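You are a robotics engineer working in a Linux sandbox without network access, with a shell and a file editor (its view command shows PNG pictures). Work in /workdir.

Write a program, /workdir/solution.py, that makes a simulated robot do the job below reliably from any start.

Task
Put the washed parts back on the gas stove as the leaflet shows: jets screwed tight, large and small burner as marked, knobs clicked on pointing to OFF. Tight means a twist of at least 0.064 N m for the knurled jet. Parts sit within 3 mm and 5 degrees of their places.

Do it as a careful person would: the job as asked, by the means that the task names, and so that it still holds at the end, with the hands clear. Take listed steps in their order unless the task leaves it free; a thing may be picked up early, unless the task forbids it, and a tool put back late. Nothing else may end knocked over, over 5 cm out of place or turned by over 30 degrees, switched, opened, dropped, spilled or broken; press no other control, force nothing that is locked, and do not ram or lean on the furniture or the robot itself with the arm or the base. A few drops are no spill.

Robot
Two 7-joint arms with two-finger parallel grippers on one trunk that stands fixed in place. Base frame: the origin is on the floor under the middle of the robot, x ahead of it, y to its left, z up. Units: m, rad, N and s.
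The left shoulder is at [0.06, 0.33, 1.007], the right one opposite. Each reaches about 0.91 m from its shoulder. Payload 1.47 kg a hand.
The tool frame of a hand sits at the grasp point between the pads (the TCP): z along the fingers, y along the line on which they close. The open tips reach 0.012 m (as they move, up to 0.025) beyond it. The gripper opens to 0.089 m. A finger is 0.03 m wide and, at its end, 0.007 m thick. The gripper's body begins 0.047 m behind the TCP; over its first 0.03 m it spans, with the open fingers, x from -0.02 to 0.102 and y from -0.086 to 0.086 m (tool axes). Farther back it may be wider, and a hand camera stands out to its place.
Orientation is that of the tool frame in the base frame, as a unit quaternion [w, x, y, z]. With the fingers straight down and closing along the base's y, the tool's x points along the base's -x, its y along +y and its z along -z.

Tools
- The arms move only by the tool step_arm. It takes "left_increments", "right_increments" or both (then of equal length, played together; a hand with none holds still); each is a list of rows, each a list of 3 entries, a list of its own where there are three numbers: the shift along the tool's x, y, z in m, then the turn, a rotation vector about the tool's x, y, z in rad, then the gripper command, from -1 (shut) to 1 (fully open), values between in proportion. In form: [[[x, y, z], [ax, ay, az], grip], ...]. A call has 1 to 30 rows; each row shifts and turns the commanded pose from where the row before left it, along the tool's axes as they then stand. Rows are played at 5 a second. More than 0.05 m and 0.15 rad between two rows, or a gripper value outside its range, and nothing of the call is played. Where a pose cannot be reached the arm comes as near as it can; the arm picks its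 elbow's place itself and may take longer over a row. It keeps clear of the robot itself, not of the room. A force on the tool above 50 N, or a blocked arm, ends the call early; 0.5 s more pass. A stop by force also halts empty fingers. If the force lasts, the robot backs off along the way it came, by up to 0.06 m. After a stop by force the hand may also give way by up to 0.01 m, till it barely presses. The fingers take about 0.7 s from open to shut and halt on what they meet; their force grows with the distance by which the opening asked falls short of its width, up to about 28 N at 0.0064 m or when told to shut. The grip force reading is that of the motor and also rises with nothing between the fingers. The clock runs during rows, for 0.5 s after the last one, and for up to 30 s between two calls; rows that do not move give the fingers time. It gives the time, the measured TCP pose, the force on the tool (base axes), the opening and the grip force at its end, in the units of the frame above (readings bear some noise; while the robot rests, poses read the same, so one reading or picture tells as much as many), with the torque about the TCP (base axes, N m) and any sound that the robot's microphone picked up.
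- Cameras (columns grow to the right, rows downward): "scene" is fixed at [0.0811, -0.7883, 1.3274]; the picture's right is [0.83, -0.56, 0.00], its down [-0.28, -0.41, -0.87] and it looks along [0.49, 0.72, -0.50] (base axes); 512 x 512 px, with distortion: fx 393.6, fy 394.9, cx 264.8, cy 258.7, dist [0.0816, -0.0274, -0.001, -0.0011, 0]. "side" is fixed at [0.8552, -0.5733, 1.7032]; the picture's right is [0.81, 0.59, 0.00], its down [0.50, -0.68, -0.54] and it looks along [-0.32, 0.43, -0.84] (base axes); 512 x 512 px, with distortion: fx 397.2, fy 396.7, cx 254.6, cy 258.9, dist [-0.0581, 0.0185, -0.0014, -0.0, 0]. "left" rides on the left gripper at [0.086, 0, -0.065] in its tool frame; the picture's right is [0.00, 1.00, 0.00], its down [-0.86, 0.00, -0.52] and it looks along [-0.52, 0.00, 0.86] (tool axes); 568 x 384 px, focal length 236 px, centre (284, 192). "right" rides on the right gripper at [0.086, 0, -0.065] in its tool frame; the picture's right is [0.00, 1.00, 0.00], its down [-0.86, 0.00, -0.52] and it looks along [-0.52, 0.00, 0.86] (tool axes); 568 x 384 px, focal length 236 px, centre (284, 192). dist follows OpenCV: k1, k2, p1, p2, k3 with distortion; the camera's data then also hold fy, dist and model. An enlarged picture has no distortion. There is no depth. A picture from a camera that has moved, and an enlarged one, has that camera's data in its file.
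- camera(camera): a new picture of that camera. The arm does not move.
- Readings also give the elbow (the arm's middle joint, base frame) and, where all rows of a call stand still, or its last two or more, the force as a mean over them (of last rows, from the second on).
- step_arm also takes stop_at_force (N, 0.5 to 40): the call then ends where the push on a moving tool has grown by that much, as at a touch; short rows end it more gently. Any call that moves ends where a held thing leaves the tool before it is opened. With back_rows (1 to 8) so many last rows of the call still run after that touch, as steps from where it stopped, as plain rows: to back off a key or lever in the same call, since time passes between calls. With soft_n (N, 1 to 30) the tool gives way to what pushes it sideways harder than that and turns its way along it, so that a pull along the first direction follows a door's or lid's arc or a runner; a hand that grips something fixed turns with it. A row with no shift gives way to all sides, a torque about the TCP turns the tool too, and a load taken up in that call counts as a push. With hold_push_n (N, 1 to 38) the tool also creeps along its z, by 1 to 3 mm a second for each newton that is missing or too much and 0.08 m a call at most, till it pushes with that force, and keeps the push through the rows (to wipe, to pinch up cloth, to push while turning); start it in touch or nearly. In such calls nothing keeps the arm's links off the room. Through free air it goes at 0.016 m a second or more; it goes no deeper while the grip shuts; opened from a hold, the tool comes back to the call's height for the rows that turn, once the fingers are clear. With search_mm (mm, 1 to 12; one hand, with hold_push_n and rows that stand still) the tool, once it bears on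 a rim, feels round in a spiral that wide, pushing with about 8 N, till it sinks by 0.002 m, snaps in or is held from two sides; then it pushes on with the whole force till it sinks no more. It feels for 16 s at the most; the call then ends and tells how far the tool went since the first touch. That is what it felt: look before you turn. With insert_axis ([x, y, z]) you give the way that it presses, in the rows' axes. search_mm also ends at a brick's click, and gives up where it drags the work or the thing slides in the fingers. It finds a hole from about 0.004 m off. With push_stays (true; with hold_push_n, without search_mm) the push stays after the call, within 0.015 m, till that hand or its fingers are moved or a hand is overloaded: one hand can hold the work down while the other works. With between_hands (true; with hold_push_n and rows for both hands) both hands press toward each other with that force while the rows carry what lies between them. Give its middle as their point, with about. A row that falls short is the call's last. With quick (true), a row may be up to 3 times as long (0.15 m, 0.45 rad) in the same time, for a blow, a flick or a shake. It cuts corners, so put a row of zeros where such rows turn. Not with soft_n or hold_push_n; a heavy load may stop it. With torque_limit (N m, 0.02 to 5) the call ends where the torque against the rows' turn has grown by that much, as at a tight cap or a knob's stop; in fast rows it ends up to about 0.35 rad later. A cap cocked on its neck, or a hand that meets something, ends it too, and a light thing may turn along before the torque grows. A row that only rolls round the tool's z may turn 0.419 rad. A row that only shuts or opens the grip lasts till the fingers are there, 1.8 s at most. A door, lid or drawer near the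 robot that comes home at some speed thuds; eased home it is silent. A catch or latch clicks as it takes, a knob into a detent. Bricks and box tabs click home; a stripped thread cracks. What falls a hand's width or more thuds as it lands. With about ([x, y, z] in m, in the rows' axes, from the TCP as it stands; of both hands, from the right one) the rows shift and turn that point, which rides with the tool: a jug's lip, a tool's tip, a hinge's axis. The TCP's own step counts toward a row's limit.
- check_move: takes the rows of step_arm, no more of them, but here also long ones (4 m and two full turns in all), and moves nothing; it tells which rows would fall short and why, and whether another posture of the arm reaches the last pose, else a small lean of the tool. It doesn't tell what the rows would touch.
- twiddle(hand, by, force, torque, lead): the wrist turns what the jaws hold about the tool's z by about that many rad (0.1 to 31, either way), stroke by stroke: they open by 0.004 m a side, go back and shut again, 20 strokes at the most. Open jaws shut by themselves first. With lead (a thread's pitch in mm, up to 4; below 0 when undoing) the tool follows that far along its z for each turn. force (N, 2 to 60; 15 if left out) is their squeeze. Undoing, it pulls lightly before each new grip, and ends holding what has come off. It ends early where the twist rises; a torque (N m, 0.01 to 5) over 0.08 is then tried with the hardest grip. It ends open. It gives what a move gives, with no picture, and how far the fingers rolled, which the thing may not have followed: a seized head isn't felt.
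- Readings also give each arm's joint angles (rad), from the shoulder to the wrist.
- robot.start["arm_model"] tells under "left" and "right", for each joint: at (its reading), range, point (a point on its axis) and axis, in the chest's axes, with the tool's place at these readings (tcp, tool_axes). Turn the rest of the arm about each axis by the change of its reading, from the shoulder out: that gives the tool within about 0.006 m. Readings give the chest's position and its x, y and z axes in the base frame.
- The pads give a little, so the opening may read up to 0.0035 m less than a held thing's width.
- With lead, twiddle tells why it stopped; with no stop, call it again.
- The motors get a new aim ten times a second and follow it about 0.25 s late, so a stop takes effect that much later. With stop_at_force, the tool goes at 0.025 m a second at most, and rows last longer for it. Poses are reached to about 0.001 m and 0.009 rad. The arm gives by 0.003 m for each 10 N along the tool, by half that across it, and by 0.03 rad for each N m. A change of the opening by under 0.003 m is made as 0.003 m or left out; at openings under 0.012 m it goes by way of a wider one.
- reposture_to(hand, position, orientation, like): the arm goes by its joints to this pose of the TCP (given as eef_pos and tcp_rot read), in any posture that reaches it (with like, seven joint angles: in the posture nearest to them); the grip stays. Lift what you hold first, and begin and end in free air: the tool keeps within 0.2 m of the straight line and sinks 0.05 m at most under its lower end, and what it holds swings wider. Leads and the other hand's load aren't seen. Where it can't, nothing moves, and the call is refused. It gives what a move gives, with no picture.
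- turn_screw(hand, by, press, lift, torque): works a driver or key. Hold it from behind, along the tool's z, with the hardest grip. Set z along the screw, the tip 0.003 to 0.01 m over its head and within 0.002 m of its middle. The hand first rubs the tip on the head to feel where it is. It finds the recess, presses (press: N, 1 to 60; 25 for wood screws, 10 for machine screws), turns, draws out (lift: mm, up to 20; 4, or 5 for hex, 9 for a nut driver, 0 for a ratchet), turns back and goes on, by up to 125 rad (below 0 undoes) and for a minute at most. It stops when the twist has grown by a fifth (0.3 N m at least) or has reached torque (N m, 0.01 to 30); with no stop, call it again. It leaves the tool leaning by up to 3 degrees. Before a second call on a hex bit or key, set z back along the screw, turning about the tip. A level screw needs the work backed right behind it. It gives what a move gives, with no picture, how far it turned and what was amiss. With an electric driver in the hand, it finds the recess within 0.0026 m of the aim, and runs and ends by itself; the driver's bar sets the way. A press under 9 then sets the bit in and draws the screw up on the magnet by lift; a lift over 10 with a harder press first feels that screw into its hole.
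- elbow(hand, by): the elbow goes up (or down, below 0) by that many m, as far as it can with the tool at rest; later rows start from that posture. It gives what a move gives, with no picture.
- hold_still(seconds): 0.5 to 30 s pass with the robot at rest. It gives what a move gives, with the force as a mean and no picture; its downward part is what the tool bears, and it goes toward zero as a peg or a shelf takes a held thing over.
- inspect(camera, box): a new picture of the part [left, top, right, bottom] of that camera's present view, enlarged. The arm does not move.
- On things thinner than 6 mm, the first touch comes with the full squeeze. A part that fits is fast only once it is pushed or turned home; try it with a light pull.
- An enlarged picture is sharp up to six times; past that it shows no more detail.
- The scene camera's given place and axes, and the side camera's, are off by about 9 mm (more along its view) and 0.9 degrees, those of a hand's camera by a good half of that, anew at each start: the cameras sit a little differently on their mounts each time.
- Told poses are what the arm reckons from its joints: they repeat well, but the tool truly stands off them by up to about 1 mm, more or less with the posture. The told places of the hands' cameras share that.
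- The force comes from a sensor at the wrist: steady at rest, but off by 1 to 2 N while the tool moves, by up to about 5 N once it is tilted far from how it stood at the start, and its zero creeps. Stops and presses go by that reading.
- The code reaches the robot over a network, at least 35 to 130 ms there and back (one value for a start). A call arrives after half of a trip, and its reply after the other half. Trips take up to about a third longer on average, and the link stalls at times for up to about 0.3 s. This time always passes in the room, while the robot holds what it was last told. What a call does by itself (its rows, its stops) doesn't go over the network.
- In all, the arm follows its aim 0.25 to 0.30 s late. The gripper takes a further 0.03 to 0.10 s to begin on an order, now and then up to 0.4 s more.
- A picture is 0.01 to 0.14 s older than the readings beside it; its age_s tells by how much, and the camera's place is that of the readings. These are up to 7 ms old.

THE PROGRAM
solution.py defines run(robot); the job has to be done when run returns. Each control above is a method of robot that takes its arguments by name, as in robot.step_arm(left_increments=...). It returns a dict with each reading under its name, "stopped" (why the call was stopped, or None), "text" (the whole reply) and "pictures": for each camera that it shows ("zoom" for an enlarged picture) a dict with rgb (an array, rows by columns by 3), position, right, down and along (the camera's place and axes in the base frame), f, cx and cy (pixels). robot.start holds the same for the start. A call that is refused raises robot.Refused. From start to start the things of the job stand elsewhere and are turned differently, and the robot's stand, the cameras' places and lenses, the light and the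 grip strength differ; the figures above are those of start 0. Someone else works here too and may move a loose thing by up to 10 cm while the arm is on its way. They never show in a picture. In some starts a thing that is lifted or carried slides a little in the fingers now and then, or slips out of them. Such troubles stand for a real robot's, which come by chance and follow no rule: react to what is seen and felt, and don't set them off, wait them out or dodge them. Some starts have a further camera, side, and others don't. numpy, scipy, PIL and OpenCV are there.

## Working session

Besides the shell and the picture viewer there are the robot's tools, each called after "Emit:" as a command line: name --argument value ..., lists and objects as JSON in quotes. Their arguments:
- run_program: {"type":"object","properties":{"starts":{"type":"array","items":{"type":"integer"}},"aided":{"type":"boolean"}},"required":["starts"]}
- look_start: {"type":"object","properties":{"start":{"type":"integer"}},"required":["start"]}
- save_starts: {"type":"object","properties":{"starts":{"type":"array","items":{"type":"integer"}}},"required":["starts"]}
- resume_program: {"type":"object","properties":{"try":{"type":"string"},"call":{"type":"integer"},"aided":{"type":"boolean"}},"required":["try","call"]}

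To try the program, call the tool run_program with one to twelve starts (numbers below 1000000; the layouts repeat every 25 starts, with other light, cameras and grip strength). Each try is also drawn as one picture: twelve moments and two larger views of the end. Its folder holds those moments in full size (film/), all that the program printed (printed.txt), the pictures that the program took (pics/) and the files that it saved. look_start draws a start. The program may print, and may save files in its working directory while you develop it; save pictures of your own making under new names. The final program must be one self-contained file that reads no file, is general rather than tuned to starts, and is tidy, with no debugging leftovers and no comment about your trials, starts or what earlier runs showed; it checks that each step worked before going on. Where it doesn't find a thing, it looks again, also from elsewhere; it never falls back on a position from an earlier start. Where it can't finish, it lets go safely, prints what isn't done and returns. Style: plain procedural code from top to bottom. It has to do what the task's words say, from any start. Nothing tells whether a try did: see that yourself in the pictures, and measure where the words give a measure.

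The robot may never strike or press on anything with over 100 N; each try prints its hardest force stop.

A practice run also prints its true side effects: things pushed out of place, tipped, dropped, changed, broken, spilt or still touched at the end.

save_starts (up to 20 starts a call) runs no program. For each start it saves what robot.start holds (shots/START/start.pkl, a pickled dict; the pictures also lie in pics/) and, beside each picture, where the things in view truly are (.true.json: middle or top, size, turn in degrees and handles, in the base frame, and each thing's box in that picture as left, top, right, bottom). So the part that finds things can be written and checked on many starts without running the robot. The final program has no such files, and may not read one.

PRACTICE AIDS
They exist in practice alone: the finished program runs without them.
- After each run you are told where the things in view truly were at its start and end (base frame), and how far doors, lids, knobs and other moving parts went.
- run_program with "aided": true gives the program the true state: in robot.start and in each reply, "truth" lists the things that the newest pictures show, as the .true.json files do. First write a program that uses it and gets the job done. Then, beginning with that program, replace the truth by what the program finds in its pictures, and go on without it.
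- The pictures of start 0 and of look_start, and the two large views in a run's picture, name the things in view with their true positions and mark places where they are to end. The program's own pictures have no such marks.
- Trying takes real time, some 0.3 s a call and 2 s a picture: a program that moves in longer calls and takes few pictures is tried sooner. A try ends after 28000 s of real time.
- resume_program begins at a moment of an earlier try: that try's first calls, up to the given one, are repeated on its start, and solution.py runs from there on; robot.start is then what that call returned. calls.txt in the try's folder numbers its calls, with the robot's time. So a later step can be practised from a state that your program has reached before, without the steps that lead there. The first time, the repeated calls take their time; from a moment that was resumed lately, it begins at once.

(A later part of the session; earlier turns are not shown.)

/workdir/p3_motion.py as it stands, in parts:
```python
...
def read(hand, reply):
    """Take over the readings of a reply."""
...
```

Emit:
run_program --starts '[62,63,64,65,66,67,68,69,70,71,72,73]'

```text
start 62: the program ran to its end; ended at 1397 s after 739 calls; force stops 0; side effects: none; picture: runs/035_start62/film.png
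truly, at the start (base frame, m): gas stove middle [0.619, -0.06, 0.787], turned -90.0 degrees; drip dish middle [0.485, 0.23, 0.756], turned -90.0 degrees; large burner base middle [0.716, -0.504, 0.767], turned -90.0 degrees; large flame ring middle [0.59, 0.37, 0.755], turned -90.0 degrees; large burner cap middle [0.494, -0.506, 0.756], turned -47.0 degrees; pan support middle [0.665, 0.235, 0.782], turned -90.0 degrees; drip dish middle [0.485, -0.35, 0.756], turned -90.0 degrees; small burner base middle [0.695, 0.37, 0.767], turned -90.0 degrees; small flame ring middle [0.398, -0.485, 0.753], turned -23.0 degrees; small burner cap middle [0.439, 0.383, 0.756], turned -119.0 degrees; pan support middle [0.665, -0.355, 0.782], turned -90.0 degrees; knurled jet middle [0.456, -0.251, 0.759], turned 96.0 degrees; gas knob middle [0.397, 0.117, 0.758], turned 16.0 degrees; knurled jet middle [0.415, -0.083, 0.759], turned -23.0 degrees; gas knob middle [0.444, 0.005, 0.761], turned -120.0 degrees; draining board middle [0.58, -0.06, 0.748], turned -90.0 degrees
truly, at the end (base frame, m): gas stove middle [0.619, -0.06, 0.787], turned -90.0 degrees; drip dish middle [0.649, 0.032, 0.814], turned -105.0 degrees; large burner base middle [0.649, 0.033, 0.828], turned -45.0 degrees; large flame ring middle [0.649, 0.033, 0.846], turned -120.0 degrees; large burner cap middle [0.649, 0.033, 0.852], turned -2.0 degrees; pan support middle [0.649, 0.032, 0.84], turned -90.0 degrees; drip dish middle [0.65, -0.151, 0.814], turned -91.0 degrees; small burner base middle [0.649, -0.152, 0.828], turned -180.0 degrees; small flame ring middle [0.649, -0.151, 0.846], turned 38.0 degrees; small burner cap middle [0.649, -0.151, 0.852], turned -133.0 degrees; pan support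 middle [0.648, -0.15, 0.84], turned 0.0 degrees; knurled jet middle [0.649, -0.152, 0.825], turned 94.0 degrees; gas knob middle [0.523, -0.014, 0.821], turned -91.0 degrees; knurled jet middle [0.649, 0.032, 0.825], turned -11.0 degrees; gas knob middle [0.523, -0.106, 0.821], turned -90.0 degrees; cross handle middle [0.665, 0.545, 0.748], turned -70.0 degrees
All parts are back on the stove.

start 63: the program ran to its end; ended at 1647 s after 874 calls; force stops 0; side effects: none; picture: runs/035_start63/film.png
truly, at the start (base frame, m): gas stove middle [0.729, -0.112, 0.787], turned -91.0 degrees; drip dish middle [0.599, 0.18, 0.756], turned -91.0 degrees; large burner base middle [0.781, -0.56, 0.767], turned -130.0 degrees; large flame ring middle [0.723, 0.337, 0.755], turned -151.0 degrees; large burner cap middle [0.594, -0.554, 0.756], turned -22.0 degrees; pan support middle [0.779, 0.182, 0.782], turned -91.0 degrees; drip dish middle [0.591, -0.4, 0.756], turned -91.0 degrees; small burner base middle [0.594, 0.343, 0.767], turned -99.0 degrees; small flame ring middle [0.497, -0.548, 0.752], turned 65.0 degrees; small burner cap middle [0.527, 0.317, 0.756], turned 64.0 degrees; pan support middle [0.77, -0.408, 0.782], turned -91.0 degrees; knurled jet middle [0.491, -0.032, 0.749], turned 25.0 degrees; gas knob middle [0.504, 0.02, 0.757], turned -30.0 degrees; knurled jet middle [0.577, -0.073, 0.759], turned 28.0 degrees; gas knob middle [0.527, -0.217, 0.761], turned 46.0 degrees; draining board middle [0.69, -0.112, 0.748], turned -91.0 degrees
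truly, at the end (base frame, m): gas stove middle [0.729, -0.112, 0.787], turned -91.0 degrees; drip dish middle [0.761, -0.021, 0.814], turned -106.0 degrees; large burner base middle [0.761, -0.02, 0.828], turned -80.0 degrees; large flame ring middle [0.761, -0.021, 0.846], turned -136.0 degrees; large burner cap middle [0.76, -0.021, 0.852], turned 83.0 degrees; pan support middle [0.76, -0.021, 0.84], turned -91.0 degrees; drip dish middle [0.757, -0.205, 0.814], turned -91.0 degrees; small burner base middle [0.757, -0.205, 0.828], turned -99.0 degrees; small flame ring middle [0.757, -0.204, 0.846], turned -145.0 degrees; small burner cap middle [0.757, -0.204, 0.852], turned 4.0 degrees; pan support middle [0.757, -0.205, 0.84], turned -1.0 degrees; knurled jet middle [0.76, -0.021, 0.825], turned 105.0 degrees; gas knob middle [0.633, -0.065, 0.821], turned -91.0 degrees; knurled jet middle [0.757, -0.205, 0.825], turned -95.0 degrees; gas knob middle [0.632, -0.157, 0.821], turned -91.0 degrees
Trying again: the jet is not where it was
All parts are back on the stove.

start 64: the program ran to its end; ended at 2769 s after 1482 calls; force stops 0; side effects: none; picture: runs/035_start64/film.png
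truly, at the start (base frame, m): gas stove middle [0.599, -0.063, 0.787], turned -90.0 degrees; drip dish middle [0.465, 0.227, 0.756], turned -90.0 degrees; large burner base middle [0.647, -0.496, 0.767], turned 131.0 degrees; large flame ring middle [0.683, 0.373, 0.755], turned -107.0 degrees; large burner cap middle [0.488, -0.485, 0.756], turned -9.0 degrees; pan support middle [0.645, 0.232, 0.782], turned -90.0 degrees; drip dish middle [0.465, -0.353, 0.756], turned -90.0 degrees; small burner base middle [0.477, 0.366, 0.767], turned -168.0 degrees; small flame ring middle [0.561, -0.504, 0.755], turned 173.0 degrees; small burner cap middle [0.406, 0.379, 0.756], turned -73.0 degrees; pan support middle [0.645, -0.358, 0.782], turned -90.0 degrees; knurled jet middle [0.427, -0.19, 0.759], turned 52.0 degrees; gas knob middle [0.399, 0.109, 0.761], turned -149.0 degrees; knurled jet middle [0.441, -0.138, 0.759], turned -118.0 degrees; gas knob middle [0.408, -0.24, 0.761], turned 97.0 degrees; draining board middle [0.56, -0.063, 0.748], turned -90.0 degrees
truly, at the end (base frame, m): gas stove middle [0.598, -0.063, 0.787], turned -90.0 degrees; drip dish middle [0.629, 0.029, 0.814], turned -119.0 degrees; large burner base middle [0.703, -0.505, 0.767], turned -21.0 degrees; large flame ring middle [0.683, 0.373, 0.755], turned -107.0 degrees; large burner cap middle [0.487, -0.485, 0.756], turned -9.0 degrees; pan support middle [0.645, 0.232, 0.782], turned -90.0 degrees; drip dish middle [0.629, -0.156, 0.814], turned -106.0 degrees; small burner base middle [0.477, 0.366, 0.767], turned -168.0 degrees; small flame ring middle [0.56, -0.504, 0.755], turned 173.0 degrees; small burner cap middle [0.406, 0.379, 0.756], turned -73.0 degrees; pan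 support middle [0.644, -0.358, 0.782], turned -90.0 degrees; knurled jet middle [0.628, -0.155, 0.825], turned 69.0 degrees; gas knob middle [0.399, 0.109, 0.761], turned -149.0 degrees; knurled jet middle [0.628, 0.029, 0.825], turned -93.0 degrees; gas knob middle [0.408, -0.24, 0.761], turned 97.0 degrees; cross handle middle [0.665, 0.545, 0.748], turned -70.0 degrees
Trying again: the right arm did not get there (the held thing left the tool)
Trying again: the large base was not found
Trying again: the large base was not found
Trying again: the large base was not found
Trying again: the large base was not found
Trying again: the large base was not found
Trying again: the large base was not found
Trying again: the large base was not found
Stopped: the large base could not be put in its place
Not done: large base on the left, small base on the right, large ring on the left, small ring on the right, large cap on the left, small cap on the right, support on the left, support on the right, knob on the left, knob on the right

start 65: the program ran to its end; ended at 1468 s after 775 calls; force stops 0; side effects: none; picture: runs/035_start65/film.png
truly, at the start (base frame, m): gas stove middle [0.669, -0.01, 0.787], turned -90.0 degrees; drip dish middle [0.535, 0.28, 0.756], turned -90.0 degrees; large burner base middle [0.689, -0.436, 0.767], turned 144.0 degrees; large flame ring middle [0.669, 0.441, 0.755], turned -113.0 degrees; large burner cap middle [0.53, -0.44, 0.756], turned -90.0 degrees; pan support middle [0.715, 0.285, 0.782], turned -90.0 degrees; drip dish middle [0.535, -0.3, 0.756], turned -90.0 degrees; small burner base middle [0.745, 0.42, 0.767], turned -90.0 degrees; small flame ring middle [0.599, -0.455, 0.755], turned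 90.0 degrees; small burner cap middle [0.564, 0.414, 0.756], turned 180.0 degrees; pan support middle [0.715, -0.305, 0.782], turned -90.0 degrees; knurled jet middle [0.505, -0.062, 0.759], turned 144.0 degrees; gas knob middle [0.446, 0.38, 0.758], turned 92.0 degrees; knurled jet middle [0.445, 0.12, 0.749], turned 18.0 degrees; gas knob middle [0.445, -0.184, 0.757], turned -16.0 degrees; draining board middle [0.63, -0.01, 0.748], turned -90.0 degrees
truly, at the end (base frame, m): gas stove middle [0.669, -0.01, 0.787], turned -90.0 degrees; drip dish middle [0.699, 0.082, 0.814], turned -90.0 degrees; large burner base middle [0.699, 0.083, 0.828], turned 138.0 degrees; large flame ring middle [0.7, 0.084, 0.846], turned -158.0 degrees; large burner cap middle [0.7, 0.084, 0.852], turned -118.0 degrees; pan support middle [0.7, 0.082, 0.84], turned -90.0 degrees; drip dish middle [0.7, -0.101, 0.814], turned -91.0 degrees; small burner base middle [0.7, -0.102, 0.828], turned -104.0 degrees; small flame ring middle [0.701, -0.101, 0.846], turned 120.0 degrees; small burner cap middle [0.701, -0.102, 0.852], turned 75.0 degrees; pan support middle [0.7, -0.101, 0.84], turned -90.0 degrees; knurled jet middle [0.699, -0.102, 0.825], turned 159.0 degrees; gas knob middle [0.573, 0.036, 0.821], turned -89.0 degrees; knurled jet middle [0.699, 0.082, 0.825], turned 39.0 degrees; gas knob middle [0.573, -0.056, 0.821], turned -89.0 degrees
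All parts are back on the stove.

start 66: the program ran to its end; ended at 1814 s after 1070 calls; force stops 0; side effects: none; picture: runs/035_start66/film.png
truly, at the start (base frame, m): gas stove middle [0.619, -0.06, 0.787], turned -90.0 degrees; drip dish middle [0.524, 0.242, 0.756], turned -82.0 degrees; large burner base middle [0.672, -0.48, 0.767], turned -100.0 degrees; large flame ring middle [0.553, 0.381, 0.755], turned 113.0 degrees; large burner cap middle [0.441, -0.475, 0.756], turned -140.0 degrees; pan support middle [0.752, 0.242, 0.782], turned 91.0 degrees; drip dish middle [0.485, -0.35, 0.756], turned -90.0 degrees; small burner base middle [0.743, 0.37, 0.767], turned -85.0 degrees; small flame ring middle [0.57, -0.505, 0.755], turned -49.0 degrees; small burner cap middle [0.464, 0.375, 0.756], turned -155.0 degrees; pan support middle [0.665, -0.355, 0.782], turned -90.0 degrees; knurled jet middle [0.442, 0.126, 0.759], turned 52.0 degrees; gas knob middle [0.425, 0.076, 0.761], turned 136.0 degrees; knurled jet middle [0.455, 0.001, 0.759], turned 116.0 degrees; gas knob middle [0.422, -0.163, 0.761], turned 65.0 degrees; draining board middle [0.58, -0.06, 0.748], turned -90.0 degrees
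truly, at the end (base frame, m): gas stove middle [0.618, -0.06, 0.787], turned -90.0 degrees; drip dish middle [0.649, 0.032, 0.814], turned -127.0 degrees; large burner base middle [0.649, 0.032, 0.828], turned -54.0 degrees; large flame ring middle [0.65, 0.031, 0.846], turned 75.0 degrees; large burner cap middle [0.65, 0.031, 0.852], turned -109.0 degrees; pan support middle [0.649, 0.033, 0.84], turned 90.0 degrees; drip dish middle [0.649, -0.153, 0.814], turned -90.0 degrees; small burner base middle [0.649, -0.152, 0.828], turned -99.0 degrees; small flame ring middle [0.65, -0.152, 0.846], turned -30.0 degrees; small burner cap middle [0.65, -0.152, 0.852], turned -132.0 degrees; pan support middle [0.648, -0.153, 0.84], turned 0.0 degrees; knurled jet middle [0.648, 0.032, 0.825], turned 18.0 degrees; gas knob middle [0.522, -0.014, 0.821], turned -90.0 degrees; knurled jet middle [0.648, -0.152, 0.825], turned 117.0 degrees; gas knob middle [0.522, -0.106, 0.821], turned -90.0 degrees; cross handle middle [0.665, 0.545, 0.748], turned -70.0 degrees
Trying again: the left arm did not get there (the held thing left the tool)
Trying again: the small ring did not come up with the hand (the held thing left the tool)
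Trying again: no way was found to take hold of the small cap
Trying again: no way was found to take hold of the small cap
Trying again: the small cap did not come up with the hand (the held thing left the tool)
Trying again: no way was found to take hold of the small cap
All parts are back on the stove.

start 67: the program ran to its end; ended at 1730 s after 937 calls; force stops 0; side effects: none; picture: runs/035_start67/film.png
truly, at the start (base frame, m): gas stove middle [0.669, -0.06, 0.787], turned -90.0 degrees; drip dish middle [0.538, 0.252, 0.756], turned -174.0 degrees; large burner base middle [0.745, -0.49, 0.767], turned -90.0 degrees; large flame ring middle [0.64, 0.37, 0.755], turned -90.0 degrees; large burner cap middle [0.458, -0.501, 0.756], turned 177.0 degrees; pan support middle [0.715, 0.235, 0.782], turned -90.0 degrees; drip dish middle [0.528, -0.378, 0.756], turned -179.0 degrees; small burner base middle [0.712, 0.363, 0.767], turned 61.0 degrees; small flame ring middle [0.659, -0.489, 0.755], turned -36.0 degrees; small burner cap middle [0.461, 0.387, 0.756], turned -4.0 degrees; pan support middle [0.715, -0.355, 0.782], turned -90.0 degrees; knurled jet middle [0.425, -0.102, 0.749], turned -2.0 degrees; gas knob middle [0.477, 0.042, 0.761], turned -26.0 degrees; knurled jet middle [0.441, -0.181, 0.749], turned -112.0 degrees; gas knob middle [0.492, -0.149, 0.761], turned -75.0 degrees; draining board middle [0.63, -0.06, 0.748], turned -90.0 degrees
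truly, at the end (base frame, m): gas stove middle [0.669, -0.06, 0.787], turned -90.0 degrees; drip dish middle [0.7, 0.032, 0.814], turned 141.0 degrees; large burner base middle [0.699, 0.033, 0.828], turned -28.0 degrees; large flame ring middle [0.7, 0.033, 0.846], turned -105.0 degrees; large burner cap middle [0.7, 0.034, 0.852], turned -47.0 degrees; pan support middle [0.701, 0.031, 0.84], turned -90.0 degrees; drip dish middle [0.698, -0.152, 0.814], turned -147.0 degrees; small burner base middle [0.699, -0.151, 0.828], turned 61.0 degrees; small flame ring middle [0.7, -0.151, 0.846], turned 8.0 degrees; small burner cap middle [0.699, -0.152, 0.852], turned -3.0 degrees; pan support middle [0.697, -0.151, 0.84], turned 0.0 degrees; knurled jet middle [0.699, 0.032, 0.825], turned 7.0 degrees; gas knob middle [0.573, -0.014, 0.821], turned -90.0 degrees; knurled jet middle [0.699, -0.152, 0.825], turned -85.0 degrees; gas knob middle [0.573, -0.106, 0.821], turned -90.0 degrees; cross handle middle [0.715, 0.545, 0.748], turned -70.0 degrees
Trying again: the fingers met something on their way to the jet
Trying again: the fingers did not close on the large base
All parts are back on the stove.

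start 68: the program ran to its end; ended at 1364 s after 724 calls; force stops 0; side effects: none; picture: runs/035_start68/film.png
truly, at the start (base frame, m): gas stove middle [0.619, -0.06, 0.787], turned -90.0 degrees; drip dish middle [0.485, 0.23, 0.756], turned -90.0 degrees; large burner base middle [0.695, -0.49, 0.767], turned -90.0 degrees; large flame ring middle [0.589, 0.393, 0.755], turned 170.0 degrees; large burner cap middle [0.48, -0.49, 0.756], turned -90.0 degrees; pan support middle [0.665, 0.235, 0.782], turned -90.0 degrees; drip dish middle [0.447, -0.355, 0.756], turned -66.0 degrees; small burner base middle [0.695, 0.37, 0.767], turned -90.0 degrees; small flame ring middle [0.581, -0.508, 0.755], turned -28.0 degrees; small burner cap middle [0.44, 0.357, 0.756], turned 117.0 degrees; pan support middle [0.665, -0.355, 0.782], turned -90.0 degrees; knurled jet middle [0.457, -0.234, 0.759], turned 40.0 degrees; gas knob middle [0.442, 0.065, 0.761], turned -160.0 degrees; knurled jet middle [0.438, 0.137, 0.759], turned 109.0 degrees; gas knob middle [0.424, -0.15, 0.761], turned 16.0 degrees; draining board middle [0.58, -0.06, 0.748], turned -90.0 degrees
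truly, at the end (base frame, m): gas stove middle [0.619, -0.06, 0.787], turned -90.0 degrees; drip dish middle [0.65, 0.032, 0.814], turned -118.0 degrees; large burner base middle [0.649, 0.032, 0.828], turned -45.0 degrees; large flame ring middle [0.648, 0.031, 0.846], turned 140.0 degrees; large burner cap middle [0.649, 0.032, 0.852], turned -31.0 degrees; pan support middle [0.65, 0.032, 0.84], turned -90.0 degrees; drip dish middle [0.65, -0.151, 0.814], turned -81.0 degrees; small burner base middle [0.649, -0.153, 0.828], turned -180.0 degrees; small flame ring middle [0.649, -0.153, 0.846], turned 1.0 degrees; small burner cap middle [0.649, -0.153, 0.852], turned 41.0 degrees; pan support middle [0.648, -0.152, 0.84], turned 0.0 degrees; knurled jet middle [0.649, -0.152, 0.825], turned 38.0 degrees; gas knob middle [0.523, -0.014, 0.821], turned -89.0 degrees; knurled jet middle [0.649, 0.032, 0.825], turned 111.0 degrees; gas knob middle [0.523, -0.106, 0.821], turned -90.0 degrees; cross handle middle [0.665, 0.545, 0.748], turned -70.0 degrees
All parts are back on the stove.

start 69: the program ran to its end; ended at 1372 s after 728 calls; force stops 0; side effects: none; picture: runs/035_start69/film.png
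truly, at the start (base frame, m): gas stove middle [0.619, -0.11, 0.787], turned -90.0 degrees; drip dish middle [0.485, 0.18, 0.756], turned -90.0 degrees; large burner base middle [0.611, -0.561, 0.767], turned -120.0 degrees; large flame ring middle [0.62, 0.322, 0.755], turned 139.0 degrees; large burner cap middle [0.48, -0.54, 0.756], turned -90.0 degrees; pan support middle [0.665, 0.185, 0.782], turned -90.0 degrees; drip dish middle [0.485, -0.4, 0.756], turned -90.0 degrees; small burner base middle [0.715, 0.33, 0.767], turned 68.0 degrees; small flame ring middle [0.39, -0.56, 0.751], turned 92.0 degrees; small burner cap middle [0.522, 0.305, 0.756], turned 92.0 degrees; pan support middle [0.781, -0.439, 0.779], turned -110.0 degrees; knurled jet middle [0.47, -0.111, 0.759], turned -176.0 degrees; gas knob middle [0.433, -0.197, 0.761], turned -83.0 degrees; knurled jet middle [0.467, -0.279, 0.759], turned -141.0 degrees; gas knob middle [0.398, -0.248, 0.758], turned -79.0 degrees; draining board middle [0.58, -0.11, 0.748], turned -90.0 degrees
truly, at the end (base frame, m): gas stove middle [0.619, -0.11, 0.787], turned -90.0 degrees; drip dish middle [0.649, -0.019, 0.814], turned -120.0 degrees; large burner base middle [0.649, -0.017, 0.828], turned -59.0 degrees; large flame ring middle [0.649, -0.017, 0.846], turned 94.0 degrees; large burner cap middle [0.65, -0.017, 0.852], turned -28.0 degrees; pan support middle [0.649, -0.018, 0.84], turned -90.0 degrees; drip dish middle [0.649, -0.202, 0.814], turned -90.0 degrees; small burner base middle [0.65, -0.202, 0.828], turned -37.0 degrees; small flame ring middle [0.65, -0.202, 0.846], turned 135.0 degrees; small burner cap middle [0.65, -0.202, 0.852], turned 77.0 degrees; pan support middle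 [0.649, -0.203, 0.84], turned -90.0 degrees; knurled jet middle [0.649, -0.018, 0.825], turned -145.0 degrees; gas knob middle [0.523, -0.064, 0.821], turned -90.0 degrees; knurled jet middle [0.649, -0.202, 0.825], turned -127.0 degrees; gas knob middle [0.523, -0.156, 0.821], turned -91.0 degrees; cross handle middle [0.665, 0.495, 0.748], turned -70.0 degrees
All parts are back on the stove.

start 70: the program ran to its end; ended at 1723 s after 975 calls; force stops 0; side effects: none; picture: runs/035_start70/film.png
truly, at the start (base frame, m): gas stove middle [0.719, -0.11, 0.787], turned -90.0 degrees; drip dish middle [0.585, 0.18, 0.756], turned -90.0 degrees; large burner base middle [0.823, -0.548, 0.767], turned -63.0 degrees; large flame ring middle [0.69, 0.32, 0.755], turned -90.0 degrees; large burner cap middle [0.608, -0.525, 0.756], turned -129.0 degrees; pan support middle [0.765, 0.185, 0.782], turned -90.0 degrees; drip dish middle [0.585, -0.4, 0.756], turned -90.0 degrees; small burner base middle [0.766, 0.313, 0.767], turned 36.0 degrees; small flame ring middle [0.734, -0.55, 0.755], turned -19.0 degrees; small burner cap middle [0.549, 0.339, 0.756], turned 44.0 degrees; pan support middle [0.765, -0.405, 0.782], turned -90.0 degrees; knurled jet middle [0.557, -0.06, 0.759], turned -134.0 degrees; gas knob middle [0.517, 0.004, 0.761], turned -72.0 degrees; knurled jet middle [0.493, -0.089, 0.749], turned 72.0 degrees; gas knob middle [0.509, -0.198, 0.761], turned -138.0 degrees
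truly, at the end (base frame, m): gas stove middle [0.718, -0.11, 0.787], turned -90.0 degrees; drip dish middle [0.749, -0.018, 0.814], turned -134.0 degrees; large burner base middle [0.748, -0.017, 0.828], turned -17.0 degrees; large flame ring middle [0.748, -0.018, 0.846], turned -165.0 degrees; large burner cap middle [0.748, -0.018, 0.852], turned -25.0 degrees; pan support middle [0.748, -0.018, 0.84], turned -90.0 degrees; drip dish middle [0.748, -0.202, 0.814], turned -76.0 degrees; small burner base middle [0.748, -0.201, 0.828], turned 22.0 degrees; small flame ring middle [0.748, -0.201, 0.846], turned 12.0 degrees; small burner cap middle [0.749, -0.201, 0.852], turned 32.0 degrees; pan support middle [0.748, -0.202, 0.84], turned 0.0 degrees; knurled jet middle [0.748, -0.018, 0.825], turned -97.0 degrees; gas knob middle [0.622, -0.064, 0.821], turned -90.0 degrees; knurled jet middle [0.748, -0.202, 0.825], turned 87.0 degrees; gas knob middle [0.622, -0.156, 0.821], turned -89.0 degrees
Trying again: the dish is not where it was
Trying again: the small cap did not come up with the hand (the held thing left the tool)
Trying again: the support did not come up with the hand (the held thing left the tool)
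All parts are back on the stove.

start 71: the program ran to its end; ended at 1780 s after 996 calls; force stops 0; side effects: none; picture: runs/035_start71/film.png
truly, at the start (base frame, m): gas stove middle [0.719, -0.11, 0.787], turned -90.0 degrees; drip dish middle [0.585, 0.18, 0.756], turned -90.0 degrees; large burner base middle [0.848, -0.527, 0.767], turned 4.0 degrees; large flame ring middle [0.654, 0.33, 0.755], turned 171.0 degrees; large burner cap middle [0.635, -0.556, 0.756], turned -56.0 degrees; pan support middle [0.765, 0.185, 0.782], turned -90.0 degrees; drip dish middle [0.585, -0.4, 0.756], turned -90.0 degrees; small burner base middle [0.812, 0.307, 0.767], turned 180.0 degrees; small flame ring middle [0.499, -0.528, 0.753], turned -85.0 degrees; small burner cap middle [0.537, 0.331, 0.756], turned 120.0 degrees; pan support middle [0.765, -0.405, 0.782], turned -90.0 degrees; knurled jet middle [0.515, -0.208, 0.759], turned 125.0 degrees; gas knob middle [0.521, 0.027, 0.761], turned 111.0 degrees; knurled jet middle [0.537, 0.087, 0.759], turned -78.0 degrees; gas knob middle [0.536, -0.04, 0.761], turned 1.0 degrees; draining board middle [0.68, -0.11, 0.748], turned -90.0 degrees
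truly, at the end (base frame, m): gas stove middle [0.719, -0.11, 0.787], turned -90.0 degrees; drip dish middle [0.75, -0.018, 0.814], turned -104.0 degrees; large burner base middle [0.749, -0.017, 0.828], turned 94.0 degrees; large flame ring middle [0.75, -0.016, 0.846], turned 80.0 degrees; large burner cap middle [0.751, -0.016, 0.852], turned -56.0 degrees; pan support middle [0.749, -0.018, 0.84], turned -90.0 degrees; drip dish middle [0.749, -0.202, 0.814], turned -76.0 degrees; small burner base middle [0.75, -0.201, 0.828], turned -150.0 degrees; small flame ring middle [0.75, -0.201, 0.846], turned -52.0 degrees; small burner cap middle [0.751, -0.2, 0.852], turned 105.0 degrees; pan support middle [0.75, -0.202, 0.84], turned 0.0 degrees; knurled jet middle [0.749, -0.202, 0.825], turned 123.0 degrees; gas knob middle [0.623, -0.064, 0.821], turned -90.0 degrees; knurled jet middle [0.749, -0.018, 0.825], turned -48.0 degrees; gas knob middle [0.623, -0.156, 0.821], turned -90.0 degrees
Trying again: the right arm did not get there (the held thing left the tool)
Trying again: the small ring was not found
All parts are back on the stove.

start 72: the program ran to its end; ended at 1406 s after 766 calls; force stops 0; side effects: none; picture: runs/035_start72/film.png
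truly, at the start (base frame, m): gas stove middle [0.674, -0.011, 0.787], turned -91.0 degrees; drip dish middle [0.545, 0.281, 0.756], turned -91.0 degrees; large burner base middle [0.765, -0.453, 0.767], turned -178.0 degrees; large flame ring middle [0.762, 0.434, 0.755], turned 64.0 degrees; large burner cap middle [0.449, -0.45, 0.755], turned 141.0 degrees; pan support middle [0.725, 0.283, 0.782], turned -91.0 degrees; drip dish middle [0.536, -0.299, 0.756], turned -91.0 degrees; small burner base middle [0.563, 0.427, 0.767], turned -119.0 degrees; small flame ring middle [0.639, -0.441, 0.755], turned -91.0 degrees; small burner cap middle [0.479, 0.435, 0.756], turned -38.0 degrees; pan support middle [0.716, -0.307, 0.782], turned -91.0 degrees; knurled jet middle [0.465, -0.033, 0.757], turned 82.0 degrees; gas knob middle [0.473, 0.115, 0.761], turned -24.0 degrees; knurled jet middle [0.453, 0.194, 0.749], turned -148.0 degrees; gas knob middle [0.448, -0.15, 0.757], turned -42.0 degrees; draining board middle [0.635, -0.011, 0.748], turned -91.0 degrees
truly, at the end (base frame, m): gas stove middle [0.674, -0.011, 0.787], turned -91.0 degrees; drip dish middle [0.706, 0.08, 0.814], turned -122.0 degrees; large burner base middle [0.706, 0.081, 0.828], turned -119.0 degrees; large flame ring middle [0.706, 0.081, 0.846], turned 33.0 degrees; large burner cap middle [0.706, 0.081, 0.852], turned -24.0 degrees; pan support middle [0.705, 0.08, 0.84], turned -91.0 degrees; drip dish middle [0.702, -0.103, 0.814], turned -92.0 degrees; small burner base middle [0.703, -0.104, 0.828], turned 134.0 degrees; small flame ring middle [0.703, -0.104, 0.846], turned -61.0 degrees; small burner cap middle [0.704, -0.105, 0.852], turned -10.0 degrees; pan support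 middle [0.701, -0.103, 0.84], turned -91.0 degrees; knurled jet middle [0.702, -0.104, 0.825], turned -91.0 degrees; gas knob middle [0.579, 0.036, 0.821], turned -91.0 degrees; knurled jet middle [0.705, 0.08, 0.825], turned -88.0 degrees; gas knob middle [0.577, -0.056, 0.821], turned -91.0 degrees
All parts are back on the stove.

start 73: the program ran to its end; ended at 1492 s after 790 calls; force stops 0; side effects: none; picture: runs/035_start73/film.png
truly, at the start (base frame, m): gas stove middle [0.669, -0.01, 0.787], turned -90.0 degrees; drip dish middle [0.535, 0.28, 0.756], turned -90.0 degrees; large burner base middle [0.798, -0.436, 0.767], turned 159.0 degrees; large flame ring middle [0.454, 0.442, 0.755], turned -93.0 degrees; large burner cap middle [0.566, -0.435, 0.756], turned 157.0 degrees; pan support middle [0.715, 0.285, 0.782], turned -90.0 degrees; drip dish middle [0.535, -0.3, 0.756], turned -90.0 degrees; small burner base middle [0.657, 0.411, 0.767], turned 36.0 degrees; small flame ring middle [0.64, -0.44, 0.755], turned -90.0 degrees; small burner cap middle [0.53, 0.42, 0.756], turned -90.0 degrees; pan support middle [0.715, -0.305, 0.782], turned -90.0 degrees; knurled jet middle [0.5, -0.079, 0.759], turned 156.0 degrees; gas knob middle [0.447, 0.042, 0.758], turned -59.0 degrees; knurled jet middle [0.422, 0.098, 0.749], turned -12.0 degrees; gas knob middle [0.472, 0.152, 0.761], turned 102.0 degrees; draining board middle [0.63, -0.01, 0.748], turned -90.0 degrees
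truly, at the end (base frame, m): gas stove middle [0.669, -0.01, 0.787], turned -90.0 degrees; drip dish middle [0.7, 0.082, 0.814], turned -90.0 degrees; large burner base middle [0.7, 0.083, 0.828], turned -156.0 degrees; large flame ring middle [0.7, 0.083, 0.846], turned -30.0 degrees; large burner cap middle [0.701, 0.083, 0.852], turned -97.0 degrees; pan support middle [0.699, 0.082, 0.84], turned -90.0 degrees; drip dish middle [0.699, -0.101, 0.814], turned -91.0 degrees; small burner base middle [0.7, -0.102, 0.828], turned -54.0 degrees; small flame ring middle [0.7, -0.101, 0.846], turned -60.0 degrees; small burner cap middle [0.701, -0.101, 0.852], turned -61.0 degrees; pan support middle [0.699, -0.101, 0.84], turned -90.0 degrees; knurled jet middle [0.699, -0.102, 0.825], turned 173.0 degrees; gas knob middle [0.573, -0.056, 0.821], turned -89.0 degrees; knurled jet middle [0.699, 0.082, 0.825], turned -93.0 degrees; gas knob middle [0.573, 0.036, 0.821], turned -89.0 degrees
All parts are back on the stove.
```

```bash
cd /workdir && cmp solution.py sol_035.py && echo same && ls runs/035_start64 && cat runs/035_start64/printed.txt && ls runs/035_start64/pics | grep png | wc -l && wc -l solution.py
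```

```text
same
calls.txt
film
film.png
pics
printed.txt
solution.py
Trying again: the right arm did not get there (the held thing left the tool)
Trying again: the large base was not found
Trying again: the large base was not found
Trying again: the large base was not found
Trying again: the large base was not found
Trying again: the large base was not found
Trying again: the large base was not found
Trying again: the large base was not found
Stopped: the large base could not be put in its place
Not done: large base on the left, small base on the right, large ring on the left, small ring on the right, large cap on the left, small cap on the right, support on the left, support on the right, knob on the left, knob on the right
753
1645 solution.py
```

View /workdir/runs/035_start64/film.png

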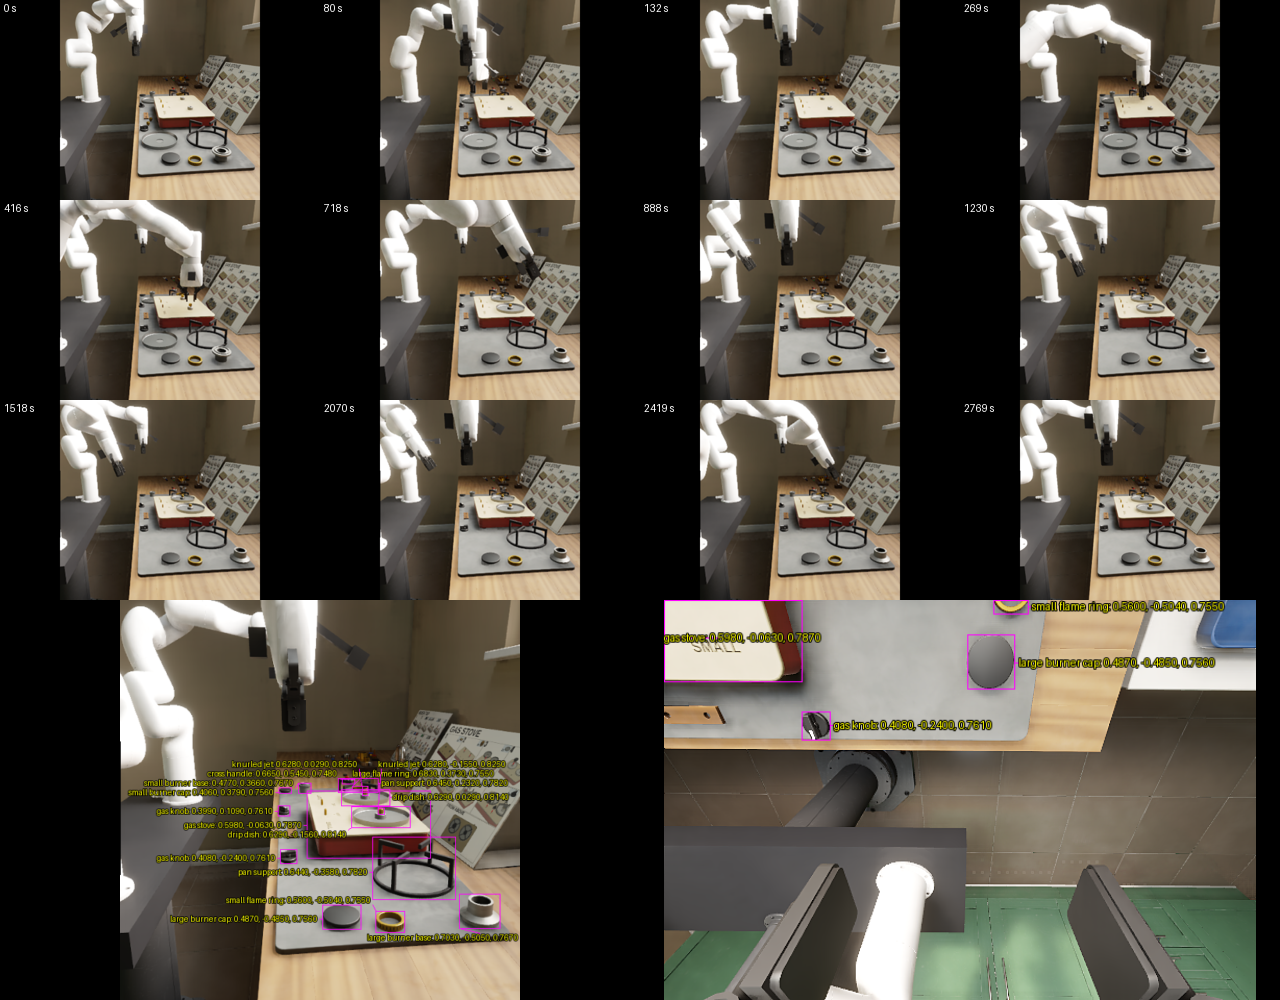

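```bash
cd /workdir && grep -n -i "left the tool" runs/035_start64/calls.txt | head; awk 'NR>=1' runs/035_start64/calls.txt | awk '{print}' | sed -n '1,3p' | cut -c1-250; ls runs/035_start64/film; python - <<'E'
import re
L=open('runs/035_start64/calls.txt').read().splitlines()
print(len(L))
for l in L:
    m=re.search(r'(\d+\.?\d*) ?s',l)
    if m and 640<float(m.group(1))<725: print(l[:220])
E
```

```text
1 1.4 s reposture_to
2 7.0 s step_arm
3 13.4 s step_arm
00_0s.png
01_80s.png
02_132s.png
03_269s.png
04_416s.png
05_718s.png
06_888s.png
07_1230s.png
08_1518s.png
09_2070s.png
10_2419s.png
11_2769s.png
1482
346 640.5 s step_arm
347 640.5 s inspect
348 644.1 s step_arm
349 646.4 s step_arm
350 647.6 s step_arm
351 649.0 s step_arm
352 651.0 s step_arm
353 653.5 s step_arm
354 653.5 s inspect
355 656.2 s step_arm
356 656.2 s inspect
357 661.1 s step_arm
358 661.2 s inspect
359 664.5 s step_arm
360 667.1 s step_arm
361 668.5 s step_arm
362 668.6 s inspect
363 672.4 s step_arm
364 673.8 s step_arm
365 675.5 s step_arm
366 677.5 s step_arm
367 678.9 s step_arm
368 681.9 s step_arm
369 683.3 s step_arm
370 683.3 s inspect
371 686.7 s step_arm
372 688.1 s step_arm
373 689.3 s step_arm
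374 690.7 s step_arm
375 692.8 s step_arm
376 695.4 s step_arm
377 697.6 s step_arm
378 698.4 s step_arm
379 699.6 s reposture_to
380 702.5 s step_arm
381 702.5 s inspect
382 703.5 s inspect
383 704.1 s inspect
384 704.5 s inspect
385 705.1 s inspect
386 705.7 s inspect
387 706.2 s inspect
388 707.2 s inspect
389 709.7 s step_arm
390 709.8 s inspect
391 710.7 s inspect
392 712.3 s inspect
393 712.9 s inspect
394 713.8 s inspect
395 716.5 s step_arm
396 716.6 s inspect
397 717.6 s inspect
398 718.2 s inspect
399 719.2 s inspect
400 719.9 s inspect
401 723.1 s step_arm
402 723.2 s inspect
403 724.6 s inspect
```

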